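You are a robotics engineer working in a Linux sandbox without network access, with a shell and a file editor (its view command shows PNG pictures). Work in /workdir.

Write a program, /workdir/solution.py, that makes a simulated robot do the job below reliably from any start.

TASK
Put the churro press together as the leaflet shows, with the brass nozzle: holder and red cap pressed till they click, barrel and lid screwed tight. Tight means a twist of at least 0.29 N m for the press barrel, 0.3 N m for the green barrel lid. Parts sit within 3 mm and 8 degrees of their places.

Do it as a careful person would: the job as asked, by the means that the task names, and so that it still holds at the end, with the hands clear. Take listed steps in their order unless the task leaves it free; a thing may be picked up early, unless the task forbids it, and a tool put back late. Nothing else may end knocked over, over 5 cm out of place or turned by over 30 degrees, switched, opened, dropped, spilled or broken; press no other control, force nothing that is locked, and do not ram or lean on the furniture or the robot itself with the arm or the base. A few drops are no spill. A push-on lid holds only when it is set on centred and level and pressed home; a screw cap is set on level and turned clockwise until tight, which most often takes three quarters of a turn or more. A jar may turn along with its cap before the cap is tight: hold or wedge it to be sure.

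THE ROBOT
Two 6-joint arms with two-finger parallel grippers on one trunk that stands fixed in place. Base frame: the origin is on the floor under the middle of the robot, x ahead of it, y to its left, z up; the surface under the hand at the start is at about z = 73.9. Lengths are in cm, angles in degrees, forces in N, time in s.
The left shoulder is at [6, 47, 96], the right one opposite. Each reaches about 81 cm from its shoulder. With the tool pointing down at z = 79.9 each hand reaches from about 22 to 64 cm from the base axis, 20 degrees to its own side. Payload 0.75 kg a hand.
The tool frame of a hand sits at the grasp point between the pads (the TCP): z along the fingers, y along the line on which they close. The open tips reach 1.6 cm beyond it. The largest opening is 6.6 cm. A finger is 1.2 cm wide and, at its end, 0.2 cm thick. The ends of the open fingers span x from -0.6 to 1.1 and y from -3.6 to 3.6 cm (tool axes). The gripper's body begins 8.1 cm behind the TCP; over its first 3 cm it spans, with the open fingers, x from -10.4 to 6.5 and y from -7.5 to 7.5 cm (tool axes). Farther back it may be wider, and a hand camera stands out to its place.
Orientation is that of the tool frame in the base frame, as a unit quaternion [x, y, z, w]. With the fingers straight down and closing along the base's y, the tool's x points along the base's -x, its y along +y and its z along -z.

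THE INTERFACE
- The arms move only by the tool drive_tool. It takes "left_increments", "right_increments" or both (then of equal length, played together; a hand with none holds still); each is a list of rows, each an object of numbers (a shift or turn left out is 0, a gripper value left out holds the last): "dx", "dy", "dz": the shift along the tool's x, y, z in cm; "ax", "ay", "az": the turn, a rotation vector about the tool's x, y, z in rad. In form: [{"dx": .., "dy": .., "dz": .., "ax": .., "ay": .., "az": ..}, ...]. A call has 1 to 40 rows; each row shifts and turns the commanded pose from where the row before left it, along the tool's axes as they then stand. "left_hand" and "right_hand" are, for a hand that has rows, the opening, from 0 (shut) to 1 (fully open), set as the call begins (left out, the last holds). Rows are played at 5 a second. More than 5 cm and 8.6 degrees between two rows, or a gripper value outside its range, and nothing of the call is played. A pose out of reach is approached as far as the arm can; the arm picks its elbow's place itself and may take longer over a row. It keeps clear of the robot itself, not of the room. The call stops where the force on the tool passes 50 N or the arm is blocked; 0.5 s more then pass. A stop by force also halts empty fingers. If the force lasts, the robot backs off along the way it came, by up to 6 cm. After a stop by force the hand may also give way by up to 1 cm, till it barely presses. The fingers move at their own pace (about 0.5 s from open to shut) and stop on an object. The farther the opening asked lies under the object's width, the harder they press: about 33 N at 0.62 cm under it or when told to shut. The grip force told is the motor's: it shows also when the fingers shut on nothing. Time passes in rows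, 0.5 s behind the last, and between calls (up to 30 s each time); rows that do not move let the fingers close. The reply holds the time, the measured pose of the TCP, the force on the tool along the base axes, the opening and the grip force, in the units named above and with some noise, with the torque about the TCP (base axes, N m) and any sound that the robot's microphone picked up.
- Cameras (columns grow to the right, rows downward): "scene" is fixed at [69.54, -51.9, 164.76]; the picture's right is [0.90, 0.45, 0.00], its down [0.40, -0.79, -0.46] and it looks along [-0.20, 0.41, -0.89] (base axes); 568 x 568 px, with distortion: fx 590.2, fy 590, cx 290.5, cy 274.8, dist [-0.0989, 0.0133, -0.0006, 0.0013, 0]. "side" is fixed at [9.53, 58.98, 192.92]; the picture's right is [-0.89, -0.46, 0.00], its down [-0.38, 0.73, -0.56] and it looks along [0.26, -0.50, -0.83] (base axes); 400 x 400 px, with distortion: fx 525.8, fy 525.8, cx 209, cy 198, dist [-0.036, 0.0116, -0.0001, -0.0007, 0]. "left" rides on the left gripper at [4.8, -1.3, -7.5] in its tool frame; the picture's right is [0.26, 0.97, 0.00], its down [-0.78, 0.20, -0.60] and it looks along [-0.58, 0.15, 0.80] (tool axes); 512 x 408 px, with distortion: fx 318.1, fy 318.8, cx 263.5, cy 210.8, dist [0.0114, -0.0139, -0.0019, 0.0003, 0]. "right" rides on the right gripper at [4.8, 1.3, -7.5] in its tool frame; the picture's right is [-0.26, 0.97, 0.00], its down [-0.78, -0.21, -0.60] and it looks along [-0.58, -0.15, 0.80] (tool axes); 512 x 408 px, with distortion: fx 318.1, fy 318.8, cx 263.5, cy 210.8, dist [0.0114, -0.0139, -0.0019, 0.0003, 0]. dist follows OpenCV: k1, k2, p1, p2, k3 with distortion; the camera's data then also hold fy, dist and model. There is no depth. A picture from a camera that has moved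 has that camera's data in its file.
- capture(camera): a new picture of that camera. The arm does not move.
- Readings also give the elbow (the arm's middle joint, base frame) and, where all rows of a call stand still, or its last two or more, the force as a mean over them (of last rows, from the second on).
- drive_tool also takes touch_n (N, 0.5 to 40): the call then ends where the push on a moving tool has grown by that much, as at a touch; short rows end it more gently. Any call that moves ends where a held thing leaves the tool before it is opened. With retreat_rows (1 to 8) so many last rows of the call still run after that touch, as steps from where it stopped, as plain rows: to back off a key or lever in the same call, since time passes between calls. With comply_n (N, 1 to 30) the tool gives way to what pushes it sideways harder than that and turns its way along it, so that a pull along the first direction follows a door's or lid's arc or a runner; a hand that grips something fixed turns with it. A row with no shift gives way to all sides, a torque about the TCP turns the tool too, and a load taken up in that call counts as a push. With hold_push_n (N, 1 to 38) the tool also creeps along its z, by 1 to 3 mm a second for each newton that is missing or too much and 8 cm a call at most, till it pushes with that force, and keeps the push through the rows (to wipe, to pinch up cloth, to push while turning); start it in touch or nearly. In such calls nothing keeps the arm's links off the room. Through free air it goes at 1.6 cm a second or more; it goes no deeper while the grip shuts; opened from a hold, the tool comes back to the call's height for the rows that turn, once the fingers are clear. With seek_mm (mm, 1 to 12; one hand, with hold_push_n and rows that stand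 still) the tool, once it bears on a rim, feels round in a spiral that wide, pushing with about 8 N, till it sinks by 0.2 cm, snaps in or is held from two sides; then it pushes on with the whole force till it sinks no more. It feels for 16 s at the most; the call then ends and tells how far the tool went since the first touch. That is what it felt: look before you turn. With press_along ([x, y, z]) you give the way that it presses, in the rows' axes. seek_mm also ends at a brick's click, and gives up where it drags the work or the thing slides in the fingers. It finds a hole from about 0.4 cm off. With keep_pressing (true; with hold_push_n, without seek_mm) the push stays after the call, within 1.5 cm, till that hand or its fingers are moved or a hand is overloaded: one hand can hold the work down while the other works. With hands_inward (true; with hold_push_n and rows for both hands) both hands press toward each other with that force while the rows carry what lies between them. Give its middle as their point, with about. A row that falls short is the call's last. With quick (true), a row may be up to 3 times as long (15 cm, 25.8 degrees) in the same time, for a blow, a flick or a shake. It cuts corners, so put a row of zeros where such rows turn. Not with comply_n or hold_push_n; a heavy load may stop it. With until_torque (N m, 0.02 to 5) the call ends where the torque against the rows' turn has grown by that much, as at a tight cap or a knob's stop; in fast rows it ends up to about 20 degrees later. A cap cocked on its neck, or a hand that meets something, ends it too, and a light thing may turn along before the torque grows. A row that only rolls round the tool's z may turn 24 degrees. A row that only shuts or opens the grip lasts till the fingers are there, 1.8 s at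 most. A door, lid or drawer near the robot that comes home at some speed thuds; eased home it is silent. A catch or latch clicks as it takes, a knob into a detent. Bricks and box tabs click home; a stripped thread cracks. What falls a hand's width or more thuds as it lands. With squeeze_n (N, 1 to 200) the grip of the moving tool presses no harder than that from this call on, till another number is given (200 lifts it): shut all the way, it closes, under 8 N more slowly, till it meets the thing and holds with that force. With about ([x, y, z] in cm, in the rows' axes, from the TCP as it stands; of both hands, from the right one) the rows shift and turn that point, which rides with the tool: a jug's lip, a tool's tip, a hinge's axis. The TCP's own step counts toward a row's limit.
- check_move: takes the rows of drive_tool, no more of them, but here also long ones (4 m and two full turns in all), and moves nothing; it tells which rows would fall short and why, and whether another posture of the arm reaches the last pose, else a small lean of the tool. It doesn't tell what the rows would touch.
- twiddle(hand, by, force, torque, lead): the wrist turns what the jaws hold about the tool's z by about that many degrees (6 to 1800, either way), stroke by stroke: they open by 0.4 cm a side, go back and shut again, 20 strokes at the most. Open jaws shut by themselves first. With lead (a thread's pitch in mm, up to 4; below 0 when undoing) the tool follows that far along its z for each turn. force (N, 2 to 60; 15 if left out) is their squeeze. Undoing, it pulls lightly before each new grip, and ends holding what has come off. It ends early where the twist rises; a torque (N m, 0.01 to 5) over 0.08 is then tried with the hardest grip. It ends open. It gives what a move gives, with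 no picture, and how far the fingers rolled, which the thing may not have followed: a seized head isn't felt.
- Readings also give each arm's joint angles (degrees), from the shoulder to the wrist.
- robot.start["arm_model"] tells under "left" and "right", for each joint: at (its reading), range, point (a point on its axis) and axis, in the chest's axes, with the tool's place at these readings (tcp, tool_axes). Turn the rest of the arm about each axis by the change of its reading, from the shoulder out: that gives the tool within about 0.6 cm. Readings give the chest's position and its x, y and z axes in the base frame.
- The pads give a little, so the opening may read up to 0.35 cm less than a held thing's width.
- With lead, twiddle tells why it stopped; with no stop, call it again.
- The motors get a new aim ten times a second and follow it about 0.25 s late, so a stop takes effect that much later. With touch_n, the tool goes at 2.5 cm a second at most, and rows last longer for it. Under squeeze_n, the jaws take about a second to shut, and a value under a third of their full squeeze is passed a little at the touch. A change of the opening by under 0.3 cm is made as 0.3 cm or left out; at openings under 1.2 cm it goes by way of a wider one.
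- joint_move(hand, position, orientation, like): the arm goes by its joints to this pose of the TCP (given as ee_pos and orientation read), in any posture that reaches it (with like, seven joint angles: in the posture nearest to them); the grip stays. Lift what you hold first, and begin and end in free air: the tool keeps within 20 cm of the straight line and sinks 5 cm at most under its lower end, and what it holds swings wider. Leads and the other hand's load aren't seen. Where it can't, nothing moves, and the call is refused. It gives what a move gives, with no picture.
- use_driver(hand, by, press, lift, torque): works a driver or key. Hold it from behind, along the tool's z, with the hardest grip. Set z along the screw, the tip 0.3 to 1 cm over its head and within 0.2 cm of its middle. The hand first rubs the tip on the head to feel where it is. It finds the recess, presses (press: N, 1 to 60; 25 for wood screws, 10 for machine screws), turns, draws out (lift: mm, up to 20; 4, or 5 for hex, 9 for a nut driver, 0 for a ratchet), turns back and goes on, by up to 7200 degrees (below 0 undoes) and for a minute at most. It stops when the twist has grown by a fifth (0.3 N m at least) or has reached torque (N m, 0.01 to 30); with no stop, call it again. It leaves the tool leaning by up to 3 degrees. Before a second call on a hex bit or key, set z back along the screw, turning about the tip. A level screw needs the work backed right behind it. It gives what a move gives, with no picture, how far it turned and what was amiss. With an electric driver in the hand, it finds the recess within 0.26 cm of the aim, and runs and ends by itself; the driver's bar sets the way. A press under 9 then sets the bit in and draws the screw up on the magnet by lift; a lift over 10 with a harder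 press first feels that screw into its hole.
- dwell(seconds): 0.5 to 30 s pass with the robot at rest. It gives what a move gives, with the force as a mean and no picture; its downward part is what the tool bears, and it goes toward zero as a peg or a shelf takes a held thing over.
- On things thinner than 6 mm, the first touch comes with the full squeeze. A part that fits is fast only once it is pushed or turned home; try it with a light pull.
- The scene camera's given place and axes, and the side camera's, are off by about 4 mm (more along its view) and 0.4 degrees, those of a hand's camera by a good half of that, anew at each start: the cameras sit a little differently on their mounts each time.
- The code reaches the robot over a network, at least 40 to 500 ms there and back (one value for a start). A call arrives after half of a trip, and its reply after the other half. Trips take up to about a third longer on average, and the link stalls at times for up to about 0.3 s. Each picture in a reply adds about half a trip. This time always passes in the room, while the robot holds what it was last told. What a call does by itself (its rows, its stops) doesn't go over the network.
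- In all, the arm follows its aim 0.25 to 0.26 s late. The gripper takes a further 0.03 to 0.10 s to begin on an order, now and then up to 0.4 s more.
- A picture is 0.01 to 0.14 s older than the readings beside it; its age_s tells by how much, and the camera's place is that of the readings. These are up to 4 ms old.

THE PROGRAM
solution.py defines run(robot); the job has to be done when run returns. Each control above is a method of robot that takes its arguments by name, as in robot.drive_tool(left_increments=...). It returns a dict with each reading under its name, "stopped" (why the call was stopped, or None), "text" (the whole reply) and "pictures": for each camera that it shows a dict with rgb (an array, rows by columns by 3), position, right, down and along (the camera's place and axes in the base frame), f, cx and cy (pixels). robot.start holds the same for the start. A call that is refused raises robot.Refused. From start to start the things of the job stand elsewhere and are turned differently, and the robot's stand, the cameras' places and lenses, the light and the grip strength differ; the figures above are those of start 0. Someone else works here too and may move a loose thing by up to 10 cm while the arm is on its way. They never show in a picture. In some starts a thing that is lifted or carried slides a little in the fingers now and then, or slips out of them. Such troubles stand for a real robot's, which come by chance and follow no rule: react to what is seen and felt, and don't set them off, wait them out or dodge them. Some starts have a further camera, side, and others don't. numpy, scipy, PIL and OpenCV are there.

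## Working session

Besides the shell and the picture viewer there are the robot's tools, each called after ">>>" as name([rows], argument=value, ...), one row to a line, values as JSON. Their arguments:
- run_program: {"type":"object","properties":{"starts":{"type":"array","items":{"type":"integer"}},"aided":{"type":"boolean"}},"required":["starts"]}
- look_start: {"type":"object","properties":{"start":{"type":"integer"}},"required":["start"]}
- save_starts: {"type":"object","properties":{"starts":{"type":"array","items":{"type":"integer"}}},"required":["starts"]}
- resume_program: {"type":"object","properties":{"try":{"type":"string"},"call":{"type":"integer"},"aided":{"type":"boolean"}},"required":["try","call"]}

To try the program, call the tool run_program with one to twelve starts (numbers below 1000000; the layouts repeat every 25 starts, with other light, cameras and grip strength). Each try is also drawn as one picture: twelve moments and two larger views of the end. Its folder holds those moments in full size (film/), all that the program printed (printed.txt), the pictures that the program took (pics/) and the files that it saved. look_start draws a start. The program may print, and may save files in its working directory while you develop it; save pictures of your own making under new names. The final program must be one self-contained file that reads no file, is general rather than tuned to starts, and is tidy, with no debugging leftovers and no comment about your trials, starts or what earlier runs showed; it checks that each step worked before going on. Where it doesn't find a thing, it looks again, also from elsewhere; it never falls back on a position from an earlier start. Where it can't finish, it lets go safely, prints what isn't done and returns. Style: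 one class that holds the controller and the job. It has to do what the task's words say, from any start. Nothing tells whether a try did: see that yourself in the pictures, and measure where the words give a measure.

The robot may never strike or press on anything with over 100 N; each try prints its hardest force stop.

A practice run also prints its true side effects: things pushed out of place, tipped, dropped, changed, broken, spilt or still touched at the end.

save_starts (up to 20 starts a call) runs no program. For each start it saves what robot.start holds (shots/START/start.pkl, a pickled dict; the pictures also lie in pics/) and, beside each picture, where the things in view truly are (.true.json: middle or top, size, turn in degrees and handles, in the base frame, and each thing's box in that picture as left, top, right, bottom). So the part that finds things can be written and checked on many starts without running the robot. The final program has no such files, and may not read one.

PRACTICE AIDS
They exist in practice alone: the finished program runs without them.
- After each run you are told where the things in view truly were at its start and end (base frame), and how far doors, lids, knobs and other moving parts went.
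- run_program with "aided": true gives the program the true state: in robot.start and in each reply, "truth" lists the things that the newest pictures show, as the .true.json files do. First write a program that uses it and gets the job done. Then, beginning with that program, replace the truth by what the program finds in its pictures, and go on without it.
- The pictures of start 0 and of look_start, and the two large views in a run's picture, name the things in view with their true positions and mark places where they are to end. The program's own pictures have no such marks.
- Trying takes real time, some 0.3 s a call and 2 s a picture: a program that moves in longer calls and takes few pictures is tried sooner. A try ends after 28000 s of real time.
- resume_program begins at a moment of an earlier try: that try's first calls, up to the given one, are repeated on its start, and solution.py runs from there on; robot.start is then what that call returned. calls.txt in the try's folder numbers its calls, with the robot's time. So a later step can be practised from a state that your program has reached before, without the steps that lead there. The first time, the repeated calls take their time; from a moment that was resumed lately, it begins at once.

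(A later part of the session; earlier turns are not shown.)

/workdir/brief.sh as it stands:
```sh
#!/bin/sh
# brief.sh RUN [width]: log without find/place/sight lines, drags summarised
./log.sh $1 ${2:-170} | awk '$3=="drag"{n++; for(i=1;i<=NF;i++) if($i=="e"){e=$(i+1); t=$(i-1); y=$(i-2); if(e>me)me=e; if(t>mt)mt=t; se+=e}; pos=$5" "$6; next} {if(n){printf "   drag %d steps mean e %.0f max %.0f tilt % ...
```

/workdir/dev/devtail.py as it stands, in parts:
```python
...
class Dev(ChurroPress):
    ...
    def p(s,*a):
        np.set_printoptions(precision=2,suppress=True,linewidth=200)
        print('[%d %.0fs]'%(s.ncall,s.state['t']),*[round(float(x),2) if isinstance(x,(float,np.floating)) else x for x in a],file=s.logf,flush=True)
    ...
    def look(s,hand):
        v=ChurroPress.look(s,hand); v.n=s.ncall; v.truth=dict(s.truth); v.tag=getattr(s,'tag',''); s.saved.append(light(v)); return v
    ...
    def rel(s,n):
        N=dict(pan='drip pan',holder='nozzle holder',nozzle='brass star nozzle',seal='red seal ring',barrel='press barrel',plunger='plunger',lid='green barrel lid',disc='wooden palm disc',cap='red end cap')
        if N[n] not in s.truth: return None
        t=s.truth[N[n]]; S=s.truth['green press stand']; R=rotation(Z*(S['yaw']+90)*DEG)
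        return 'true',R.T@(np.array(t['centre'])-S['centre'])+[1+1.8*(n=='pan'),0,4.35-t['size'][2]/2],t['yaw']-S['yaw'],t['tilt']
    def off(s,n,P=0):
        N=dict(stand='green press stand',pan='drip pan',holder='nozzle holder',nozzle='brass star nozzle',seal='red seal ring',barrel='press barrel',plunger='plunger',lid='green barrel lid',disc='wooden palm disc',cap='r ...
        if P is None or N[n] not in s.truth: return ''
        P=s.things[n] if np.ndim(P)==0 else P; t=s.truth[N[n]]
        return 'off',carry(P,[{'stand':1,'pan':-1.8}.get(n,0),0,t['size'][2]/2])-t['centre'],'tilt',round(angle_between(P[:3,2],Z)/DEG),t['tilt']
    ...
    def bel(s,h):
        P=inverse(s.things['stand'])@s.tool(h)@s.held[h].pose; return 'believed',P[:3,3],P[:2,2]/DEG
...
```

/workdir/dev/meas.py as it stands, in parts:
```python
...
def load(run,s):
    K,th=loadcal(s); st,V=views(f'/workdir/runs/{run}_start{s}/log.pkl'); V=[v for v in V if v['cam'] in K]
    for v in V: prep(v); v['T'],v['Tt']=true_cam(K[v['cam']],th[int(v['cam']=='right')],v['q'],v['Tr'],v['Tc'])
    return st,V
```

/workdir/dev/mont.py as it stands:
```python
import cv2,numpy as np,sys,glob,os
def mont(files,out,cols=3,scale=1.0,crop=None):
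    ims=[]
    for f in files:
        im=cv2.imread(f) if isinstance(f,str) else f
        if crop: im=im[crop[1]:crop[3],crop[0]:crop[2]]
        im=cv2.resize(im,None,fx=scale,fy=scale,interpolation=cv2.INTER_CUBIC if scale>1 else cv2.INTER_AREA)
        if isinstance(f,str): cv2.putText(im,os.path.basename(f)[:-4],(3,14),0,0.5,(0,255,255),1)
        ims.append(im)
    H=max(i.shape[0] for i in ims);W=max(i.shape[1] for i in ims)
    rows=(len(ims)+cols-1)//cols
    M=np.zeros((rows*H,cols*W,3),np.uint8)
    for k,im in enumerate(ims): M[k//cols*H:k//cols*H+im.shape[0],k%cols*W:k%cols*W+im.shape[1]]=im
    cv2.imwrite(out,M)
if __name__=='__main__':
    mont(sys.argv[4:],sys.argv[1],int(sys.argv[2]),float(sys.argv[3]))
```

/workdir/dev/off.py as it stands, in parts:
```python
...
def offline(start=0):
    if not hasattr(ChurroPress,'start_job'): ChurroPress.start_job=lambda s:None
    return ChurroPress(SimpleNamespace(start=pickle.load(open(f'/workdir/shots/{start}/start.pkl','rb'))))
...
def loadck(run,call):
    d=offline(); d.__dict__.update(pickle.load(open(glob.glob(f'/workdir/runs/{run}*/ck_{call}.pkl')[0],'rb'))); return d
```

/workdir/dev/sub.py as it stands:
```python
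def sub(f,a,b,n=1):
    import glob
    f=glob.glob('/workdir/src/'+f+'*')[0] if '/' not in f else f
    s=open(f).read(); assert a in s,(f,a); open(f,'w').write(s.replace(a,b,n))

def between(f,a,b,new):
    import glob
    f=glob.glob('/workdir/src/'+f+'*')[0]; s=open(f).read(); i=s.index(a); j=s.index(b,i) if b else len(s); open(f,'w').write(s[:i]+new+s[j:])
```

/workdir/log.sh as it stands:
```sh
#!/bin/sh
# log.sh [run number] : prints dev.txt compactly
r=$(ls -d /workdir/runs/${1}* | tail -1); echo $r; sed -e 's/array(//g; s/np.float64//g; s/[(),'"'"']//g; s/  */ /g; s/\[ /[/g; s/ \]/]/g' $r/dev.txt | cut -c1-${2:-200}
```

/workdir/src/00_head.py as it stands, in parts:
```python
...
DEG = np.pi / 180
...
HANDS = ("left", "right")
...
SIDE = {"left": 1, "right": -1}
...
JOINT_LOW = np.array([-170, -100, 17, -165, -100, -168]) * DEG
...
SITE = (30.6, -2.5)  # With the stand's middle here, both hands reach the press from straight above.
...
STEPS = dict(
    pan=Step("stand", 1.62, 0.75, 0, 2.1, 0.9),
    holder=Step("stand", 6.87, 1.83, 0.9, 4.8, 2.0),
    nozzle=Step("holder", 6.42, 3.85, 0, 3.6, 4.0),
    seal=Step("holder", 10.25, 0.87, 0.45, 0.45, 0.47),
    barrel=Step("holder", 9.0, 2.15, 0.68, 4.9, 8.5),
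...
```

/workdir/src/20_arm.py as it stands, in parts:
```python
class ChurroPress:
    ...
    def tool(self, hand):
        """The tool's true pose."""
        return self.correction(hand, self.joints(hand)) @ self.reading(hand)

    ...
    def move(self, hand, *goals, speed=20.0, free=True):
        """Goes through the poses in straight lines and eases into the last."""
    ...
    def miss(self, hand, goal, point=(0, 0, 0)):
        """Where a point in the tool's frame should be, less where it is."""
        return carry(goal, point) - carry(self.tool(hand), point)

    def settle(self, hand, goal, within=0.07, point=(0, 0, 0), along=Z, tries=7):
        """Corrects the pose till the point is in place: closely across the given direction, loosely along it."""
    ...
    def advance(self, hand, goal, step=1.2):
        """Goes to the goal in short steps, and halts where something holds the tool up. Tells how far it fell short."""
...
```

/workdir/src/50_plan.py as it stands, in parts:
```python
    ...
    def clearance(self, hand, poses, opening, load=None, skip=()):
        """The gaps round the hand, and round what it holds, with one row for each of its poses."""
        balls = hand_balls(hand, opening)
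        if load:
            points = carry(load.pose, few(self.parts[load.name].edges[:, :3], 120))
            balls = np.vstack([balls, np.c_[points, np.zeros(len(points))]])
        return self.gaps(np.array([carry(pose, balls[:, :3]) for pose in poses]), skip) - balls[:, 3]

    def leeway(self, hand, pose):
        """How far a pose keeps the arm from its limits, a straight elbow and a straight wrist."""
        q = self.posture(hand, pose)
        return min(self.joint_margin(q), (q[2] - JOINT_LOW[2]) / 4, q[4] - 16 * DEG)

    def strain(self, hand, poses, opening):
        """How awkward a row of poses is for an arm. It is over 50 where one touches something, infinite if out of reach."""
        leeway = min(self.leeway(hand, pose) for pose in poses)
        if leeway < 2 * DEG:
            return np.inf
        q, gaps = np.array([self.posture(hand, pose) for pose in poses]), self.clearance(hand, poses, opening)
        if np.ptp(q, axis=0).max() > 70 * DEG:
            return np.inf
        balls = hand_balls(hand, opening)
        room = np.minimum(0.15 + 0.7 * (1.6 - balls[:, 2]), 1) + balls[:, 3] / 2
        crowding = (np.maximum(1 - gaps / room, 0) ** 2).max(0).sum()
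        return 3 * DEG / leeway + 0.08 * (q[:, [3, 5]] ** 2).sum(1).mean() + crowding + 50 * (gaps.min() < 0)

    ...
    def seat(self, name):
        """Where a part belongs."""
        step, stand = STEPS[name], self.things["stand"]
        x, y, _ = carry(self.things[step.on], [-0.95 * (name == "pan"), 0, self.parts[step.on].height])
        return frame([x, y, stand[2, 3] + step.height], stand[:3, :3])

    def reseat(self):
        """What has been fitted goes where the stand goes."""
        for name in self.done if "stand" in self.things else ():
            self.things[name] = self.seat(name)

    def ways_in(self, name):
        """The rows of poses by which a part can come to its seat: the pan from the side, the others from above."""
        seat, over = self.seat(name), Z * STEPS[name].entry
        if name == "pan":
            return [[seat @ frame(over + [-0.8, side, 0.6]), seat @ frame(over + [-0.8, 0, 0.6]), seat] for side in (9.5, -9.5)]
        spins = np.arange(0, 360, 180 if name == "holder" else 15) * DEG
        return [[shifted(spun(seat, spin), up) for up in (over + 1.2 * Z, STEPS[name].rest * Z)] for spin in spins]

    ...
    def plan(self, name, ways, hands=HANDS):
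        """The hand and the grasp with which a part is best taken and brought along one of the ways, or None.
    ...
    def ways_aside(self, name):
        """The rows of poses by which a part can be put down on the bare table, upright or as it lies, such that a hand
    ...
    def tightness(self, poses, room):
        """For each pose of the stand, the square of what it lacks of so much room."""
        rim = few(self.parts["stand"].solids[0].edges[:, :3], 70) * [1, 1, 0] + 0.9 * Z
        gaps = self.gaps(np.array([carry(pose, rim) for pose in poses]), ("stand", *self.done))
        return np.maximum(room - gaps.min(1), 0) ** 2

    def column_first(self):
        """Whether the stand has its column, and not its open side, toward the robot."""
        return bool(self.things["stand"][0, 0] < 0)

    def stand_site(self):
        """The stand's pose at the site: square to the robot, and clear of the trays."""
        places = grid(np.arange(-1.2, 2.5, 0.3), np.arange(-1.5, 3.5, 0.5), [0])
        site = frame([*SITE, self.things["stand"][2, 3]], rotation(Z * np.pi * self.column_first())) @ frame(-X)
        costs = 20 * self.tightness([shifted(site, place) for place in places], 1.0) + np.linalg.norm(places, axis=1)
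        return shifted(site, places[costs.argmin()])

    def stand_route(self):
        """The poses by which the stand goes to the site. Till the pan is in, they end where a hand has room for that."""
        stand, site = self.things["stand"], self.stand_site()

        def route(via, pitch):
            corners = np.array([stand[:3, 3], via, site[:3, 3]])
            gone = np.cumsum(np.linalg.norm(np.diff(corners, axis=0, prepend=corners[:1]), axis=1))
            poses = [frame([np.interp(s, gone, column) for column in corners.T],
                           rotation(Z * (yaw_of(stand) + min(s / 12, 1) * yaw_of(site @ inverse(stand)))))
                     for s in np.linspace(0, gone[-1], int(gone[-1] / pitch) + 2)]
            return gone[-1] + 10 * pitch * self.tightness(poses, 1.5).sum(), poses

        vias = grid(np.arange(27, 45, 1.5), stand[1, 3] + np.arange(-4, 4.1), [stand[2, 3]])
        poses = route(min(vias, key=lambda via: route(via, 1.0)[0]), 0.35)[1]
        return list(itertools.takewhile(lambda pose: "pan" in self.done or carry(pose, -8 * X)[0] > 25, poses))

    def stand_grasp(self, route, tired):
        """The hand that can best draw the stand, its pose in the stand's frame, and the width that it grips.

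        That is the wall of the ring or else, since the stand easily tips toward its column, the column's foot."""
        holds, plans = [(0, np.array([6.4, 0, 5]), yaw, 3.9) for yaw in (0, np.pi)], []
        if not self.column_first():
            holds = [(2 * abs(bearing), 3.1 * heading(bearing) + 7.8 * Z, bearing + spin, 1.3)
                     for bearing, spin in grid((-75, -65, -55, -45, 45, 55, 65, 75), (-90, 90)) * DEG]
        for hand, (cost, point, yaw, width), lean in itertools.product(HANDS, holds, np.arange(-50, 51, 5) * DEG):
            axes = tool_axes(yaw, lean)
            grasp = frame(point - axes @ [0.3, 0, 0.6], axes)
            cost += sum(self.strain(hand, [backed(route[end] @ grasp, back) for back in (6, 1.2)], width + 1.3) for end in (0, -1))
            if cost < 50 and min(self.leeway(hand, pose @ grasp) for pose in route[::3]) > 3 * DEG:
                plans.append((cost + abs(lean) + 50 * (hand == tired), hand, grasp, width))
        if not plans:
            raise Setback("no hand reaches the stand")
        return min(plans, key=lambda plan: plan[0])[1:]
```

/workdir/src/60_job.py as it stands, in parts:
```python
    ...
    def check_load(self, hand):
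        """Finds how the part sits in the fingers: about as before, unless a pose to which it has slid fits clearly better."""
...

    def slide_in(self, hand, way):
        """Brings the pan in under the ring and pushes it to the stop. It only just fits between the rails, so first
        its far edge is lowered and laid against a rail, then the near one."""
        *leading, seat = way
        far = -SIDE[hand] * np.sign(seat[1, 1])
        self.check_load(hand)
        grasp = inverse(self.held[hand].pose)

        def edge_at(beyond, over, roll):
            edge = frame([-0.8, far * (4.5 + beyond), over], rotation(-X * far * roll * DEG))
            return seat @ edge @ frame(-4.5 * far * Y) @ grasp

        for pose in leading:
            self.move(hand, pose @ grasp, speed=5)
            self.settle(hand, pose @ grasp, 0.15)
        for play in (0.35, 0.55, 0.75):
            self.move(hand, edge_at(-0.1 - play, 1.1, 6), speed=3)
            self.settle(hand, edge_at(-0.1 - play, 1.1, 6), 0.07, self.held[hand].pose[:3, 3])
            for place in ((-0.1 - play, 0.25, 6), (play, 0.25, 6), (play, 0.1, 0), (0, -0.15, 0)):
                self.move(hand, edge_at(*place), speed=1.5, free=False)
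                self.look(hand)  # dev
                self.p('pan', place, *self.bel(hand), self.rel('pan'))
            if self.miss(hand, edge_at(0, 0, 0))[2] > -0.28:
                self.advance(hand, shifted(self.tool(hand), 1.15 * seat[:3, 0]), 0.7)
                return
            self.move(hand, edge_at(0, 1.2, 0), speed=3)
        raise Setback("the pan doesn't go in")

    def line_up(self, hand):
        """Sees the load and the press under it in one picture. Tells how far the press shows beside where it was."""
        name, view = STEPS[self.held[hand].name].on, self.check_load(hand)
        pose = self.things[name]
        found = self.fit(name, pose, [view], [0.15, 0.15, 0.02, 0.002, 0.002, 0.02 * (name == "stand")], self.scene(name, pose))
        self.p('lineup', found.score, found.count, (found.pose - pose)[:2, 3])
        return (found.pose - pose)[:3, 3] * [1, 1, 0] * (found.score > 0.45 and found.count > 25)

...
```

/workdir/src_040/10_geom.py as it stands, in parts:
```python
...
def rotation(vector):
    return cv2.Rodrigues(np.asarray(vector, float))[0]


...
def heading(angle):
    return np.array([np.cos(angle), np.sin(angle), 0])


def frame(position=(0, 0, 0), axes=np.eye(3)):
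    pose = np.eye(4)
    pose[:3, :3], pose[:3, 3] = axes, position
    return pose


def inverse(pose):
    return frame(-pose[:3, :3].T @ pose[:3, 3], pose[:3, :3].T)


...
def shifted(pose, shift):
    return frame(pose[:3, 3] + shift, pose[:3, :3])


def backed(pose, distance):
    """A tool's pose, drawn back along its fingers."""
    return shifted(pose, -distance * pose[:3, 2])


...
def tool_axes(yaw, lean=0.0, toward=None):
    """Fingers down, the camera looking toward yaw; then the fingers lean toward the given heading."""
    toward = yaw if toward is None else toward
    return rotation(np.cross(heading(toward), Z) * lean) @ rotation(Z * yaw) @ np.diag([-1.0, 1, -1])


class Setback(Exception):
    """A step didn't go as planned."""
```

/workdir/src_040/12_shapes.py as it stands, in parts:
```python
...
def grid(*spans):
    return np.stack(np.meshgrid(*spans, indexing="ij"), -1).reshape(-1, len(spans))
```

```bash
cd /workdir && for s in 68 53; do ./brief.sh 045_start$s | head -34; done
```

```text
/workdir/runs/045_start68
[53 135s] width right 4.0 [46.54 -0.69] [40.1 -1.55] [0. 0. -1.]
   drag 12 steps mean e 14 max 20 tilt 0 yaw 99 to [35.19 -3.45
[81 171s] width left 3.97 [42.07 -2.31] [35.44 -2.43] [-0.09 0. -1.]
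   drag 12 steps mean e 15 max 21 tilt 0 yaw 92 to [31.27 -0.61
[109 206s] width right 4.0 [38.34 -0.37] [32.23 -2.25] [0. 0. -1.]
   drag 14 steps mean e 16 max 21 tilt 0 yaw 96 to [26. -3.09
[124 218s] >> drive_tool {} [stops so far: 1 the hardest at 50 N stopped in row 1 right hand: the force on the tool passed its limit at 50 N the readings are from after t
[142 250s] CHECKPOINT pan
[147 257s] TAKE pan left 10.0 3.9 4.69
[158 271s] width 2.08 33.6 [0.02 0.06 0.02]
[160 272s] load pan 0.68 0.67 [0.04 -0.11 0.01] [-0.05 -0.06 0.44] off [0.37 -0.07 0.05] tilt 0 1
[164 284s] load pan 0.63 0.65 [-0.01 -0.05 0.06] [0.31 0.39 -0.18] off [0.4 0.14 0.14] tilt 1 0
[178 305s] pan -0.44999999999999996 0.25 6 believed [-2.18 0.07 3.41] [0.64 4.61] true [-2.09 0.31 3.15] 0.0 5
[178 305s] SETBACK the left arm cant reach [41.3 -2.4 79.5]
[181 310s] load pan 0.63 0.62 [0.09 0.01 0.1] [-0.04 1.74 0.2] off [0.37 0.21 0.1] tilt 4 4
[183 319s] load pan 0.63 0.63 [-0.07 0.04 0.02] [-0.44 -0.17 0.13] off [0.21 0.06 0.07] tilt 1 2
[241 461s] width right 3.97 [33.42 -2.4] [31.6 -2.5] [0. 0. -1.]
   drag 8 steps mean e 13 max 21 tilt 0 yaw 96 to [25.99 -3.56
[268 500s] CHECKPOINT pan
[273 507s] TAKE pan left 10.0 3.9 4.55
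[282 519s] width 2.08 32.8 [-0. -0.04 -0.08]
[284 521s] load pan 0.66 0.59 [0.04 -0.1 0.02] [0.03 -0.17 -0.05] off [0.26 0.05 0.17] tilt 0 0
[287 528s] load pan 0.63 0.67 [0.03 -0. 0.06] [0.03 0.31 0.27] off [0.37 0.08 0.11] tilt 0 0
[300 549s] pan -0.44999999999999996 0.25 6 believed [-2.08 0.22 2.74] [0.71 4.57] true [-2.08 0.41 2.75] 1.0 4
[300 549s] SETBACK the left arm cant reach [40.2 -2.7 79.6]
[303 554s] load pan 0.32 0.58 [-0.57 -0.03 0.72] [-0.58 0.25 0.1] off [-0.03 0.14 -0.46] tilt 3 4
[305 566s] load pan 0.59 0.64 [0.04 0.04 0.] [-0.04 0.07 0.05] off [0.59 -0.22 -0.41] tilt 1 2
[368 721s] CHECKPOINT pan
[373 727s] TAKE pan left 10.0 3.9 4.55
[382 739s] width 2.08 33.4 [0.07 -0.08 -0.08]
[384 740s] load pan 0.65 0.66 [0.1 -0.12 0.05] [0.06 -0.13 0.35] off [0.31 0.02 0.1] tilt 0 0
[388 750s] load pan 0.67 0.7 [0.01 -0.03 0.04] [0.08 0.07 0.23] off [0.37 0.24 0.12] tilt 1 1
[395 762s] pan -0.44999999999999996 0.25 6 believed [-1.96 -0.36 2.82] [-0.03 5.95] true [-1.95 -0.2 2.65] 1.0 6
/workdir/runs/045_start53
[56 159s] width left 3.99 [55.95 -0.77] [49.34 -1.24] [-0.42 0. -0.91]
   drag 10 steps mean e 10 max 13 tilt 0 yaw 79 to [43.47 -0.37
[75 189s] sight stand 0.13 0.1 0.4 [0.94 -0.38 0.17] off [-6.42 -1.35 0.25] tilt 0 0
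[75 189s] SETBACK the stand isnt where it was
[125 340s] width left 3.99 [56.12 -0.46] [49.56 -0.98] [-0.42 0. -0.91]
   drag 11 steps mean e 11 max 14 tilt 0 yaw 83 to [43.34 -0.42
[155 388s] width right 3.99 [49.08 -1.17] [42.57 -1.67] [-0.17 0. -0.98]
   drag 10 steps mean e 9 max 11 tilt 0 yaw 89 to [36.37 -1.67
[180 429s] width left 3.99 [42.4 -1.67] [35.78 -2.16] [0. 0. -1.]
   drag 9 steps mean e 10 max 13 tilt 0 yaw 88 to [29.96 -2.08
[206 473s] width right 3.99 [36.13 -2.23] [31.6 -2.5] [0. 0. -1.]
   drag 8 steps mean e 9 max 12 tilt 0 yaw 90 to [25.65 -2.59
[233 520s] CHECKPOINT pan
[238 528s] TAKE pan left 0.0 3.9 1.83
[246 543s] width 2.11 31.0 [-0.01 0.01 -0.03]
[248 545s] load pan 0.63 0.62 [-0.22 -0.11 -0.03] [-0.02 -0.55 -0.07] off [-0.16 0.02 0.05] tilt 1 0
[252 559s] load pan 0.65 0.65 [0.15 0.02 0.02] [0.18 0.27 -0.16] off [-0.12 0.2 0.07] tilt 0 1
[254 567s] SETBACK the left arm cant reach [39. -2.1 80.1]
[257 572s] load pan 0.38 0.7 [-0.04 -0.02 0.54] [-0.03 0.43 -0.09] off [-0.16 0.18 0.12] tilt 1 1
[259 581s] load pan 0.61 0.61 [0.09 0.03 0.02] [0.07 0.25 -0.14] off [-0.23 0.05 0.09] tilt 0 1
[322 760s] CHECKPOINT pan
[327 768s] TAKE pan left 0.0 3.9 1.88
[333 781s] width 2.11 30.7 [0.04 -0.02 0.03]
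[335 783s] load pan 0.57 0.61 [-0.03 -0.04 0.03] [-0.25 0.06 -0.3] off [-0.36 0.03 0.07] tilt 1 1
[335 783s] SETBACK the left hand cant bring the pan there
[337 785s] load pan 0.57 0.61 [-0.02 -0.03 0.03] [-0.06 -0.1 0.12] off [-0.34 0.03 0.06] tilt 1 1
[339 790s] load pan 0.62 0.61 [-0.01 0.05 0.01] [0.23 -0.27 -0.66] off [-0.29 -0. 0.06] tilt 0 0
[402 968s] CHECKPOINT pan
[407 976s] TAKE pan left 0.0 3.9 1.87
[416 993s] width 2.11 31.0 [0.27 -0.33 0.18]
[418 995s] load pan 0.63 0.61 [-0.12 -0.06 -0.03] [0.01 -1.05 -0.44] off [-0.41 -0.01 -0.02] tilt 1 1
[418 995s] SETBACK the left hand cant bring the pan there
[418 995s] Traceback most recent call last:
```

```bash
cd /workdir && cat dev/off.py; ./log.sh 045_start16 | grep -A3 "^\[17[5-9]\|^\[184"| cut -c1-150 | tail -8; ls ck | head -70 | tr '\n' ' '
```

```text
import sys,pickle,glob,numpy as np,cv2
sys.path[:0]=['/workdir/dev','/workdir']
exec(''.join(open(f).read() for f in sorted(glob.glob('/workdir/src/[0-8]*.py'))),globals())
from mont import mont
np.set_printoptions(precision=2,suppress=True,linewidth=200)
def offline(start=0):
    if not hasattr(ChurroPress,'start_job'): ChurroPress.start_job=lambda s:None
    return ChurroPress(SimpleNamespace(start=pickle.load(open(f'/workdir/shots/{start}/start.pkl','rb'))))
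def lastrun(s,k=-1): return sorted(glob.glob(f'/workdir/runs/*_start{s}'))[k]
def loadviews(run):
    V,info=pickle.load(open(run+'/views.pkl','rb')); d=offline(); d.table=info['table']; d.error=info['error']; d.cloud=info['cloud']
    for v in V: v.camera,v.tool=d.true_poses(v)
    return d,V
def ortho(v,O,ex,ey,xr,yr,ppc=30,grid=1,gain=1.4):
    xs=np.arange(xr[0],xr[1],1/ppc);ys=np.arange(yr[1],yr[0],-1/ppc)
    uv=ChurroPress.project(v,np.array(O)+xs[None,:,None]*np.array(ex)+ys[:,None,None]*np.array(ey)).astype(np.float32)
    im=cv2.remap(v.rgb[...,::-1],uv[...,0],uv[...,1],cv2.INTER_CUBIC); im=np.clip(255*(im/255.)**(1/gain),0,255).astype(np.uint8).copy()
    if grid:
        for x in np.arange(np.ceil(xr[0]),xr[1],grid):
            for y in np.arange(np.ceil(yr[0]),yr[1],grid):
                c=(int(round((x-xr[0])*ppc)),int(round((yr[1]-y)*ppc))); cv2.circle(im,c,2 if x==0 or y==0 else 1,(0,0,255) if x%5==0 or y%5==0 else(255,255,255),-1)
    return im
def loadviews(run,develop=True):
    V,info=pickle.load(open(run+'/views.pkl','rb')); d=offline(); d.table=info['table']; d.error=info['error']; d.cloud=info['cloud']
    for v in V:
        v.camera,v.tool=d.true_poses(v)
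        if hasattr(v,'distortion'):
            m=cv2.initUndistortRectifyMap(v.lens,v.distortion,None,v.lens,v.rgb.shape[1::-1],cv2.CV_32F); v.rgb=cv2.remap(v.rgb,*m,cv2.INTER_CUBIC,borderMode=cv2.BORDER_REPLICATE); del v.distortion
        if develop: d.develop(v)
    return d,V
NAMES=dict(stand='green press stand',pan='drip pan',holder='nozzle holder',nozzle='brass star nozzle',seal='red seal ring',barrel='press barrel',plunger='plunger',lid='green barrel lid',disc='wooden palm disc',cap='red end cap',steel_nozzle='plain steel nozzle',left_tray='nozzle tray',right_tray='plunger tray')
def truepose(truth,n):
    t=truth[NAMES[n]]; R=rotation(Z*(t['yaw']+90)*DEG); c=np.array(t['centre'])
    return frame(c-Z*t['size'][2]/2+R@{'stand':-X,'pan':1.8*X}.get(n,0*X),R)
def overlay(d,v,n,pose,scene=(),size=300,margin=1.2,gain=1.8):
    part=d.parts[n]; e=d.evidence(n,pose,v,scene,4)
    px=d.project(v,carry(pose,part.edges[:,:3])) if e is None else e.pixels
    c=(px.min(0)+px.max(0))/2; k=size/(np.ptp(px,axis=0).max()*margin+6)
    M=np.array([[k,0,size/2-k*c[0]],[0,k,size/2-k*c[1]]]); im=cv2.warpAffine(v.rgb[...,::-1],M,(size,size),flags=cv2.INTER_CUBIC)
    im=np.clip(255*(im/255.)**(1/gain),0,255).astype(np.uint8).copy()
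    if e is not None:
        for p,s in zip(px,e.peaks[:,5:10].max(1)): cv2.circle(im,tuple(np.round((M@[*p,1])*16).astype(int)),16,(255,0,255) if s>.3 else (0,255,255),-1,cv2.LINE_AA,4)
    return im
ChurroPress.p=lambda s,*a:print(*[round(float(x),2) if isinstance(x,(float,np.floating)) else x for x in a]) if getattr(s,'verbose',1) else None
ChurroPress.off=lambda s,*a:''
def loadck(run,call):
    d=offline(); d.__dict__.update(pickle.load(open(glob.glob(f'/workdir/runs/{run}*/ck_{call}.pkl')[0],'rb'))); return d
[177 331s] drag 21 [38.76 -6.09 81.86] -2.44 -93.0 0 e 23.47 0.67 lag 5.67 [28. -13. -6.] 7.62 1.85
[178 332s] drag 23 [38.1 -6.56 81.92] -2.76 -94.0 0 e 24.17 0.74 lag 5.58 [31. -14. -5.] 7.88 1.91
[184 340s] sight stand 0.59 0.32 0.64 [0.8 0.47 -0.02] off [0.19 0.19 -0.09] tilt 0 0
[184 340s] SETBACK no hand reaches the stand
[184 340s] CHECKPOINT 
[225 439s] find stand [0.69 0.63] off [0.21 0.21 -0.08] tilt 0 0
[225 439s] find left_tray [0.51 0.69] off [0.1 0.3 -0.15] tilt 0 0
[225 439s] find right_tray [0.78 0.72] off [0.32 0.32 -0.19] tilt 0 0
t_033_start0.pkl t_033_start13.pkl t_033_start16.pkl t_033_start2.pkl t_033_start3.pkl t_033_start4.pkl t_033_start6.pkl t_033_start7.pkl t_033_start8.pkl t_033_start9.pkl things1.pkl things10.pkl things11.pkl things13.pkl things14.pkl things15.pkl things22.pkl things3.pkl things7.pkl things8.pkl 
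```

```bash
cd /workdir && python3 - <<'E'
exec(open('dev/off.py').read())
d=loadck('045_start16',184); r=d.stand_route(); print(d.table,[p[:3,3] for p in (r[0],r[-1])],len(r))
for hand in HANDS:
  for b in (45,-45):
   for spin in (90,-90):
    for lean in (0,10,-10):
        axes=tool_axes((b+spin)*DEG,lean*DEG); g=frame(3.1*heading(b*DEG)+7.8*Z-axes@[.3,0,.6],axes)
        print(hand,b,spin,lean,[round(d.strain(hand,[backed(r[e]@g,k) for k in (6,1.2)],2.6),1) for e in (0,-1)],end=' | ')
    print()
E
```

```text
73.05999999999959 [array([36.57, -4.04, 73.07]), array([33.23, -3.38, 73.07])] 11
left 45 90 0 [inf, inf] | left 45 90 10 [inf, inf] | left 45 90 -10 [inf, inf] | 
left 45 -90 0 [inf, np.float64(142.2)] | left 45 -90 10 [np.float64(0.7), np.float64(141.4)] | left 45 -90 -10 [inf, inf] | 
left -45 90 0 [inf, inf] | left -45 90 10 [inf, inf] | left -45 90 -10 [inf, inf] | 
left -45 -90 0 [inf, inf] | left -45 -90 10 [inf, inf] | left -45 -90 -10 [inf, inf] | 
right 45 90 0 [np.float64(0.7), np.float64(181.9)] | right 45 90 10 [np.float64(0.8), np.float64(186.5)] | right 45 90 -10 [np.float64(0.8), np.float64(169.2)] | 
right 45 -90 0 [np.float64(0.8), np.float64(142.4)] | right 45 -90 10 [np.float64(1.1), np.float64(141.8)] | right 45 -90 -10 [np.float64(0.8), np.float64(145.3)] | 
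right -45 90 0 [np.float64(0.4), np.float64(183.3)] | right -45 90 10 [np.float64(0.5), np.float64(192.9)] | right -45 90 -10 [np.float64(0.6), np.float64(171.9)] | 
right -45 -90 0 [np.float64(1.9), np.float64(130.4)] | right -45 -90 10 [inf, np.float64(118.0)] | right -45 -90 -10 [np.float64(1.5), np.float64(141.5)] | 
```

```bash
cd /workdir && python3 - <<'E'
exec(open('/workdir/dev/sub.py').read())
sub('50','(q[2] - JOINT_LOW[2]) / 4','(q[2] - 25 * DEG) / 5')
sub('50','def strain(self, hand, poses, opening):','def strain(self, hand, poses, opening, skip=()):')
sub('50','self.clearance(hand, poses, opening)\n','self.clearance(hand, poses, opening, skip=skip)\n')
sub('50','''            cost += sum(self.strain(hand, [backed(route[end] @ grasp, back) for back in (6, 1.2)], width + 1.3) for end in (0, -1))
''','''            for pose, skip in ((route[0], ()), (route[-1], ("stand", "pan"))):
                cost += self.strain(hand, [backed(pose @ grasp, back) for back in (6, 1.2)], width + 1.3, skip)
''')
sub('50','for pose in route[::3]) > 3 * DEG','for pose in route[::3]) > 2 * DEG')
between('50','    def stand_site(','    def stand_route(','''    def stand_site(self):
        """The stand's pose at the site: square to the robot, and clear of the trays. If the pan is still to go in
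        from the far side, the site is nearer the left arm."""
        places = grid(np.arange(-1.2, 2.5, 0.3), np.arange(-2, 3.5, 0.5), [0])
        site = frame([*SITE, self.things["stand"][2, 3]], rotation(Z * np.pi * self.column_first()))
        site = site @ frame([-1, -4.5 * (self.column_first() and "pan" not in self.done), 0])
        costs = 20 * self.tightness([shifted(site, place) for place in places], 1.0) + np.linalg.norm(places, axis=1)
        return shifted(site, places[costs.argmin()])

''')
between('60','    def slide_in(','    def line_up(','''    def slide_in(self, hand, way):
        """Brings the pan in under the ring and pushes it to the stop. It only just fits between the rails, so first
        the edge on the arm's side is lowered and laid against its rail, then the other."""
        *leading, seat = way
        side = SIDE[hand] * np.sign(seat[1, 1])
        self.check_load(hand)
        grasp = inverse(self.held[hand].pose)

        def edge_at(beyond, over, roll):
            edge = frame([-0.8, side * (4.5 + beyond), over], rotation(-X * side * roll * DEG))
            return seat @ edge @ frame(-4.5 * side * Y) @ grasp

        for pose in leading:
            self.move(hand, pose @ grasp, speed=5)
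            self.settle(hand, pose @ grasp, 0.2)
        for play in (0.45, 0.6, 0.75):
            self.move(hand, edge_at(-play, 1.1, 6), speed=3)
            self.settle(hand, edge_at(-play, 1.1, 6), 0.1, self.held[hand].pose[:3, 3])
            for place in ((-play, 0.25, 6), (play, 0.25, 6), (play, 0.1, 0), (0, -0.15, 0)):
                self.move(hand, edge_at(*place), speed=1.5, free=False)
                self.look(hand)  # dev
                self.p('pan', place, *self.bel(hand), self.rel('pan'))
            if self.miss(hand, edge_at(0, 0, 0))[2] > -0.28:
                self.advance(hand, shifted(self.tool(hand), 1.15 * seat[:3, 0]), 0.7)
                return
            self.move(hand, edge_at(0, 1.2, 0), speed=3)
        raise Setback("the pan doesn't go in")

''')
E
cat > dev/plantest.py <<'E'
# plantest.py [first last]: plans every step for the things as found in earlier runs, one run for each layout
exec(open('/workdir/dev/off.py').read())
import time,os,re
L={}
for f in sorted(glob.glob('/workdir/runs/0[3-9]*/ck_*.pkl'),key=lambda f:(int(f.split('/')[3][:3]),-int(re.findall(r'ck_(\d+)',f)[0]))):
    s=int(re.findall(r'start(\d+)',f)[0]); n=int(re.findall(r'ck_(\d+)',f)[0])
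    if n<240: L.setdefault(s%25,[]).append(f)
print('layouts',sorted(L))
for lay in sorted(L):
    if len(sys.argv)>1 and not int(sys.argv[1])<=lay<=int(sys.argv[2]): continue
    for f in L[lay][::-1]:
        d=offline(); d.__dict__.update(pickle.load(open(f,'rb')))
        if not d.done and len(d.things)>=14 and not any(d.held.values()): break
    else: print(lay,'no ck'); continue
    d.verbose=0; o=[]; t0=time.time()
    for n in STEPS:
        if n in('pan','holder'):
            r=d.stand_route()
            if r: d.things['stand']=r[-1]; d.reseat()
            o.append(d.things['stand'][:2,3].round(1))
        p=d.plan(n,d.ways_in(n))
        if not p: A=d.ways_aside(n); p=A and d.plan(n,A); o.append('aside%d'%len(A))
        if not p or p.cost>2.5: o.append('%s %s%d %.1f'%(n,p.hand[0],np.arccos(-p.grasp[2,2])/DEG+.5,p.cost) if p else n+' NONE')
        d.things[n]=d.seat(n); d.done.append(n)
    print(lay,*o,'%ds'%(time.time()-t0),flush=True)
E
(python3 dev/plantest.py 0 11 > /tmp/a.txt 2>&1 &) ; timeout 560 python3 dev/plantest.py 12 24; cat /tmp/a.txt
```

```text
layouts [0, 1, 2, 3, 4, 5, 6, 7, 8, 9, 10, 11, 12, 13, 14, 15, 16, 17, 18, 20, 22]
12 [30.7 -2.3] [29.6 -2.5] 17s
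13 [28.4 -2.5] [29.6 -2.5] barrel r110 5.7 16s
14 [28.9 -2.4] [29.6 -3. ] 20s
15 [31.6  2. ] [31.6 -2.5] 18s
16 [33.2 -3.4] [29.6 -2.5] 18s
17 [32.9  1.9] [28.4 -1. ] barrel r100 6.1 20s
18 [31.6  2. ] [31.6 -2.5] 18s
20 [29.6 -2.3] [29.6 -2.5] 16s
22 [28.6 -1. ] [28.4 -4.5] barrel r110 5.7 19s
layouts [0, 1, 2, 3, 4, 5, 6, 7, 8, 9, 10, 11, 12, 13, 14, 15, 16, 17, 18, 20, 22]
0 [33.3 -3.2] [29.6 -2.5] 18s
1 [33.  15.3] [29.6 -2.5] 15s
2 [33.3  0.6] [29.6 -2.5] 15s
3 [31.6  2. ] [31.6 -2.5] 19s
4 [33.1 -0.6] [29.3 -2. ] 24s
5 [29.2 -2.6] [29.6 -2.5] 17s
6 [33.1 -2.7] [29.6 -2.5] 19s
7 [33.1  8.5] [29.9 -0.5] 18s
```

```bash
cd /workdir && cat /tmp/a.txt | tail -4; for f in runs/03[35]*/dev.txt runs/040*/dev.txt; do awk -v f=$f '$3=="TAKE"{if(n>1)printf "%s:%s:%d(%s) ",substr(f,6,11),k,n,h; k=$4;n=0;h=""} $3=="lower"{n++; h=h" "$4} END{if(n>1)printf "%s:%s:%d(%s) ",substr(f,6,11),k,n,h}' $f; done; echo; cat runs/03[35]*/dev.txt runs/040*/dev.txt | grep -c TAKE; for s in 67 60 53; do tail -n 1 runs/045_start$s/moves.txt | cut -c1-200; done
```

```text
5 [29.2 -2.6] [29.6 -2.5] 17s
6 [33.1 -2.7] [29.6 -2.5] 19s
7 [33.1  8.5] [29.9 -0.5] 18s
8 [31.6  2. ] [31.6 -2.5] barrel r110 6.1 19s
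033_start3/:barrel:5( 1.44 1.45 1.47 1.48 0.02) 033_start3/:plunger:13( 9.21 9.23 9.11 9.16 9.16 9.16 9.1 9.08 9.17 9.12 9.17 9.08 9.15) 033_start7/:barrel:2( 1.38 0.02) 040_start55:plunger:2( 9.17 -0.07) 040_start60:pan:4( 0.55 0.57 0.37 0.03) 040_start60:seal:4( 0.34 0.3 0.31 0.08) 040_start60:lid:2( 0.45 0.07) 040_start61:pan:2( 0.55 -0.05) 040_start61:seal:3( 0.29 0.32 0.22) 040_start64:pan:2( 0.71 -0.12) 040_start64:seal:2( 0.33 0.02) 040_start64:barrel:4( 1.17 1.25 1.25 0.01) 040_start67:pan:2( 0.54 0.18) 040_start67:pan:14( 1.2 4.71 4.21 4.8 3.03 3.33 5.57 6.88 6.98 7.17 7.48 7.51 9.08 8.28) 040_start70:nozzle:14( 3.16 3.02 3.18 3.31 3.26 3.2 3.18 3.04 3.23 3.01 3.01 3.17 2.71 0.94) 040_start72:lid:3( 0.8 0.59 0.11) 
164
166 r [-0.37 -0.36  5.98] -> [-0.07 -0.03  0.03] 1 [-0.05  0.23 -0.52  0.04  0.3   0.02] [0.3  0.75 0.62 0.11 0.07 0.42]
196 r [-1.1  -1.12  5.79] -> [0.05 0.3  0.51] 1 [-0.07  0.2  -0.34 -0.12 -0.12  0.1 ] [0.31 0.65 0.31 0.07 0.12 0.28]
417 l [ 0.27 -0.33  2.68] -> [-0.24  0.18 -0.15] 1 [ 0.06  0.12 -0.31  0.17  0.2  -0.09] [0.19 0.6  0.54 0.16 0.06 0.38]
```

```bash
cd /workdir && cat > dev/movestat.py <<'E'
import re,sys,glob,numpy as np
np.set_printoptions(precision=2,suppress=True,linewidth=200)
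for f in sorted(glob.glob(f'/workdir/runs/{sys.argv[1]}*/moves.txt')):
    R=[]
    for l in open(f):
        a=[np.array(x.split(),float) for x in re.findall(r'\[([^\]]*)\]',l)]
        if len(a)==4 and '] 1 [' in l: R.append((np.linalg.norm(a[0]),np.linalg.norm(a[1]),l.split()[1]=='r'))
    R=np.array(R); o=[f.split('/')[3]]
    for h in (0,1):
        s=R[(R[:,0]<.6)&(R[:,2]==h)]; b=R[(R[:,0]>1)&(R[:,2]==h)]
        o+=['lr'[h],len(s),np.percentile(s[:,1],[25,50,75,95]) if len(s) else '','big',np.percentile(b[:,1],[50,95]) if len(b) else '']
    print(*o)
E
python3 dev/movestat.py 040; python3 dev/movestat.py 045
```

```text
040_start55 l 39 [0.07 0.13 0.22 0.3 ] big [0.22 0.49] r 102 [0.09 0.13 0.2  0.32] big [ 0.36 12.01]
040_start60 l 66 [0.09 0.12 0.21 0.4 ] big [0.17 0.37] r 120 [0.09 0.13 0.19 0.32] big [0.2  0.42]
040_start61 l 49 [0.1  0.17 0.23 0.3 ] big [0.21 0.38] r 133 [0.09 0.13 0.19 0.34] big [0.21 0.5 ]
040_start62 l 30 [0.08 0.13 0.18 0.26] big [0.14 0.27] r 83 [0.07 0.1  0.14 0.22] big [0.17 0.44]
040_start64 l 40 [0.11 0.17 0.23 0.32] big [0.19 0.37] r 166 [0.09 0.12 0.18 0.28] big [0.19 0.42]
040_start65 l 29 [0.12 0.16 0.2  0.3 ] big [0.26 0.5 ] r 116 [0.09 0.15 0.22 0.33] big [0.22 0.55]
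040_start67 l 20 [0.08 0.14 0.17 0.36] big [0.2  0.95] r 22 [0.4  0.44 0.49 0.67] big [23.16 25.34]
040_start68 l 12 [0.13 0.19 0.26 0.53] big [0.19 0.67] r 16 [0.18 0.24 0.29 0.37] big [0.21 0.72]
040_start70 l 95 [0.07 0.1  0.13 0.19] big [0.14 0.47] r 98 [0.07 0.11 0.15 0.26] big [0.18 0.43]
040_start72 l 34 [0.07 0.11 0.15 0.22] big [0.16 0.36] r 137 [0.08 0.12 0.16 0.25] big [0.16 0.8 ]
045_start16 l 5 [0.04 0.05 0.12 0.15] big [0.25 0.67] r 6 [0.08 0.1  0.1  0.1 ] big [0.33 0.54]
045_start53 l 16 [0.09 0.2  0.28 0.39] big [0.2  0.34] r 8 [0.13 0.19 0.28 0.34] big [0.27 0.38]
045_start60 l 13 [0.08 0.11 0.13 0.2 ] big [0.22 0.28] r 1 [0.1 0.1 0.1 0.1] big [0.37 0.57]
045_start67 l 15 [0.11 0.23 0.32 0.4 ] big [0.14 0.3 ] r 4 [0.15 0.2  0.26 0.29] big [0.08 0.08]
045_start68 l 35 [0.13 0.19 0.35 0.7 ] big [0.27 0.82] r 5 [0.06 0.07 0.1  0.14] big [0.18 0.2 ]
```

```bash
cd /workdir && cat dev/rawq.py; grep -n "" runs/045_start67/moves.txt | sed -n 1,40p | cut -d: -f2 | sed 's/  */ /g' | cut -c1-170 | awk '$1>=105 && $1<=123'; python3 dev/rawq.py 045_start67 105 113;  sed 's/  */ /g' runs/045_start67/moves.txt | awk '$1>=47 && $1<=60'; python3 dev/rawq.py 045_start67 47 60
```

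```text
exec(open('/workdir/dev/off.py').read())
RAW,st=pickle.load(open(f'runs/{sys.argv[1]}/raw.pkl','rb')); d=ChurroPress(SimpleNamespace(start=st))
for i,r in enumerate(RAW):
    if int(sys.argv[2])<=r['n']<=int(sys.argv[3]):
        aim=next(x['aim'] for x in RAW[i+1:] if x['hand']==r['hand'])
        print(r['n'],r['hand'][0],r['by'][-2][:6],r['read'][:3,3].round(1),(aim-r['read'])[:3,3].round(1),(r['q']/DEG).round(1),((d.solve(r['hand'],aim,r['q'])-r['q'])/DEG).round(1),r['F'][:3].round())
106 l [-0.2 0.1 -3.28] -> [ 0.17 -0. 0.15] 1 [-0. 0.02 -0.49 -0.05 0.21 -0.01] [0.27 0.75 0.69 0.09 0.12 0.35]
107 l [ 0.17 -0. 0.15] -> [-0.04 0.05 -0.09] 1 [-0. 0.09 -0.49 0.03 0.27 -0.01] [0.27 0.73 0.69 0.12 0.1 0.35]
108 l [-0.02 0.03 -1.14] -> [ 0.18 -0.04 0.13] 0 [-0. 0.09 -0.49 0.03 0.27 -0.01] [0.27 0.73 0.69 0.12 0.1 0.35]
109 l [ 0.16 -0.01 -1.01] -> [ 0.26 -0.03 0.22] 0 [-0. 0.09 -0.49 0.03 0.27 -0.01] [0.27 0.73 0.69 0.12 0.1 0.35]
110 l [ 0.26 -0.03 -0.08] -> [ 0.25 -0.04 0.18] 1 [-0. 0.02 -0.49 0.03 0.17 -0.01] [0.27 0.71 0.69 0.12 0.13 0.35]
111 l [ 0.25 -0.04 0.18] -> [-0.5 0.04 -0.24] 1 [-0. 0.02 -0.24 -0.11 0.22 -0.01] [0.27 0.71 0.61 0.07 0.12 0.35]
112 l [-0.5 0.04 -0.24] -> [ 0.07 -0.06 -0.01] 1 [-0. 0.02 -0.34 -0.22 0.28 -0.01] [0.27 0.71 0.58 0.11 0.14 0.35]
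114 l [ 0.13 -0.08 2.51] -> [0.01 0. 0.15] 1 [-0. -0.08 -0.3 -0.22 0.29 -0.01] [0.27 0.74 0.57 0.1 0.14 0.35]
119 l [ 0.18 -0.01 -7.82] -> [0.1 0.04 0.01] 1 [ 0.15 -0.05 -0.4 -0.17 0.29 0.33] [0.27 0.75 0.54 0.09 0.14 0.35]
120 l [-0.25 -9.46 0.01] -> [-0.09 0.07 -0. ] 1 [ 0.1 -0.08 -0.34 -0.17 0.33 0.32] [0.28 0.74 0.52 0.09 0.15 0.35]
121 l [-0.08 0.21 0.21] -> [-0.05 -0.09 -0.06] 1 [ 0.04 0.01 -0.46 -0.1 0.39 0.2 ] [0.3 0.77 0.56 0.11 0.17 0.39]
122 l [-0.05 -0.09 -0.06] -> [-0.06 -0.02 -0.02] 1 [ 0.03 -0.03 -0.35 -0.12 0.26 0.2 ] [0.3 0.75 0.53 0.11 0.13 0.39]
123 l [-0.06 -0.02 -0.87] -> [-0.02 -0.05 0. ] 0 [ 0.03 -0.03 -0.35 -0.12 0.26 0.2 ] [0.3 0.75 0.53 0.11 0.13 0.39]
105 l reach_ [45.3 37.4 83.6] [-0.1 -0.2  0.4] [-15.2  22.3 104.3   3.6  55.  -17. ] [-0.2 -0.5 -0.   0.   0.4 -0.4] [ 2. -0.  3.]
106 l move [44.9 37.5 80.2] [ 0.2 -0.1  0.3] [-15.1  25.8 106.5   3.8  49.3 -17.2] [-0.2 -0.4 -0.1  0.2 -0.  -0.2] [ 2. -1.  4.]
107 l move [45.1 37.4 80.5] [ 0.6 -0.2  1.3] [-15.1  25.5 106.6   3.8  48.9 -17.2] [-0.2 -1.7 -0.4  0.2  0.2 -0.1] [ 8. -3. -4.]
108 l move [44.9 37.5 79.2] [ 0.3 -0.1  0.4] [-15.1  27.1 107.    3.8  47.4 -17.1] [-0.3 -0.3 -0.4  0.4  0.2 -0.2] [ 1. -1.  3.]
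109 l move [44.8 37.5 78. ] [ 0.5 -0.3  0.6] [-15.1  28.8 107.    3.9  46.2 -17.1] [-0.3 -0.6 -0.4  0.3 -0.3 -0.3] [-4.  2.  2.]
110 l move [44.8 37.5 77.7] [ 0.6 -0.2  0.5] [-15.1  29.1 107.    3.9  45.7 -17.1] [-0.2 -0.5 -0.4  0.3 -0.3 -0.2] [-4. -0.  3.]
111 l move [45.6 37.4 78.1] [ 1.  -0.5  1.6] [-15.1  28.9 106.4   4.3  45.2 -17.1] [-0.2 -1.8 -0.9 -0.1  0.1 -0.2] [ 0.  0. -5.]
112 l move [45.  37.5 77.9] [ 0.3 -0.3  1.1] [-15.1  28.8 107.1   4.2  45.3 -17.1] [-0.2 -1.5 -0.  -0.3  0.3 -0.3] [ 8. -1. -4.]
113 l shut_o [45.  37.6 77.9] [ 0.4 -0.3  1.1] [-15.1  28.8 107.3   4.2  45.2 -17.1] [-0.2 -1.5 -0.2 -0.3  0.4 -0.3] [ 8. -1. -0.]
48 l [ 0.27 -0.13 -3.63] -> [ 0.15 -0.02 0.27] 1 [ 0.03 0.8 -1.27 -0.12 0.62 -0.07] [0.31 0.78 0.75 0.13 0.06 0.43]
49 l [ 0.15 -0.02 0.27] -> [-0.1 0.18 -0.26] 1 [ 0.07 0.8 -0.87 -0.12 0.43 -0.07] [0.32 0.78 0.63 0.13 0.06 0.43]
50 l [-0.1 0.18 -0.26] -> [ 0.08 -0.09 0.3 ] 1 [ 0.05 0.7 -0.89 -0.12 0.38 -0.07] [0.32 0.81 0.62 0.13 0.07 0.43]
51 l [ 0.08 -0.09 0.3 ] -> [ 0.05 -0.14 0.3 ] 1 [ 0.05 0.63 -0.89 -0.12 0.38 0.03] [0.32 0.83 0.62 0.13 0.07 0.4 ]
52 l [ 0.05 -0.14 0.3 ] -> [-0.13 0.08 -0.06] 1 [ 0.05 0.55 -0.7 -0.12 0.38 0.03] [0.32 0.85 0.57 0.13 0.07 0.4 ]
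53 l [-0.13 0.08 -0.06] -> [-0.03 -0. 0.04] 1 [ 0.05 0.59 -0.79 -0.12 0.38 0.03] [0.32 0.84 0.54 0.13 0.07 0.4 ]
54 l [ 0.05 -0.07 -1.08] -> [ 0.08 -0.08 0.38] 0 [ 0.05 0.59 -0.79 -0.12 0.38 0.03] [0.32 0.84 0.54 0.13 0.07 0.4 ]
55 l [ 0.13 -0.15 -0.69] -> [-0.07 -0.12 0.25] 0 [ 0.05 0.59 -0.79 -0.12 0.38 0.03] [0.32 0.84 0.54 0.13 0.07 0.4 ]
56 l [-0.05 -0.14 -0.05] -> [ 0. -0. 0.14] 1 [ 0.06 0.59 -0.75 -0.12 0.38 0.03] [0.32 0.84 0.55 0.13 0.07 0.4 ]
57 l [ 0. -0. 0.14] -> [ 0.06 -0.03 0.22] 1 [ 0.06 0.5 -0.75 -0.12 0.38 0.03] [0.32 0.87 0.55 0.13 0.07 0.4 ]
58 l [ 0.06 -0.03 0.22] -> [ 0.07 -0.1 0.24] 1 [ 0.06 0.37 -0.75 -0.14 0.38 0.03] [0.32 0.9 0.55 0.12 0.07 0.4 ]
59 l [ 0.07 -0.1 0.24] -> [ 0.12 -0.14 0.24] 1 [ 0.06 0.28 -0.74 -0.14 0.23 0.03] [0.32 0.93 0.55 0.12 0.12 0.4 ]
47 l reach_ [49.7  8.7 89. ] [ 0.3 -0.6  1.1] [-42.4  49.9  43.7   3.6  82.5  -5.6] [-0.3 -0.2 -1.9 -0.   0.2 -0.5] [-13.  14.  -3.]
48 l move [49.8  8.6 85.2] [0.4 0.1 0.6] [-42.3  52.4  46.3   3.1  77.9  -4.7] [ 0.4 -0.  -1.2 -0.2  0.6  0.2] [ 1. -3.  4.]
49 l move [50.1  8.4 85.7] [ 0.7 -0.1  1.3] [-42.2  52.7  44.8   3.   78.6  -4.6] [ 0.4 -0.6 -1.4 -0.2  0.1 -0.1] [-10.   7.   0.]
50 l move [49.9  8.7 85.1] [ 0.6 -0.1  2.2] [-42.1  52.6  46.    2.9  78.1  -4.6] [ 0.3 -1.8 -0.8 -0.1  0.3 -0.3] [ 13. -14.  -1.]
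51 l move [49.9  8.7 85.1] [ 0.6 -0.3  2.5] [-42.1  52.6  46.    3.1  78.2  -5.1] [ 0.2 -1.9 -1.  -0.2  0.2 -0.3] [ 10. -11.  -2.]
52 l move [50.1  8.5 85.5] [ 0.7 -0.4  2.8] [-42.1  52.6  45.2   3.1  78.3  -5.1] [ 0.2 -2.  -1.3 -0.3  0.1 -0.1] [ 6. -6. -3.]
53 l move [50.   8.6 85.4] [ 0.4 -0.1  2.3] [-42.1  52.3  46.1   3.   77.7  -5.1] [ 0.2 -1.8 -0.8 -0.2  0.7  0.1] [ 13. -12.  -2.]
54 l move [50.   8.6 83.9] [ 0.4 -0.1  0.9] [-42.1  53.6  46.3   3.   76.9  -4.8] [ 0.2 -0.5 -0.7 -0.1  0.1  0. ] [-3.  2.  2.]
55 l move [50.2  8.6 83. ] [-0.  -0.5  0.8] [-42.1  54.4  46.5   3.2  75.6  -4.8] [-0.3 -0.4 -0.5 -0.1  0.2 -0.1] [0. 2. 2.]
56 l move [50.1  8.4 82.8] [-0.  -0.5  0.9] [-42.1  54.6  46.5   2.9  75.3  -4.8] [-0.3 -0.6 -0.4 -0.1  0.1 -0.2] [ 2. -1.  2.]
57 l move [50.   8.5 82.7] [ 0.3 -0.6  2.4] [-42.1  54.7  46.6   2.9  75.4  -4.8] [-0.2 -2.2 -0.5 -0.1  0.1 -0.2] [ 9. -8. -2.]
58 l move [50.   8.5 82.7] [ 0.4 -0.7  2.7] [-42.1  54.7  46.6   3.   75.6  -4.9] [-0.3 -2.3 -0.6  0.1 -0.1 -0.3] [ 3. -2. -3.]
59 l move [50.   8.6 82.7] [ 0.5 -0.7  2.7] [-42.1  54.7  46.6   3.   75.7  -4.9] [-0.2 -2.4 -0.4 -0.  -0.3 -0.3] [ 4. -3. -4.]
60 l draw_s [49.9  8.5 82.7] [ 0.6 -0.6  2.7] [-42.3  54.5  47.    3.   75.3  -5.4] [-0.  -2.2 -0.8 -0.   0.1  0.2] [ 16. -13.  -0.]
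```

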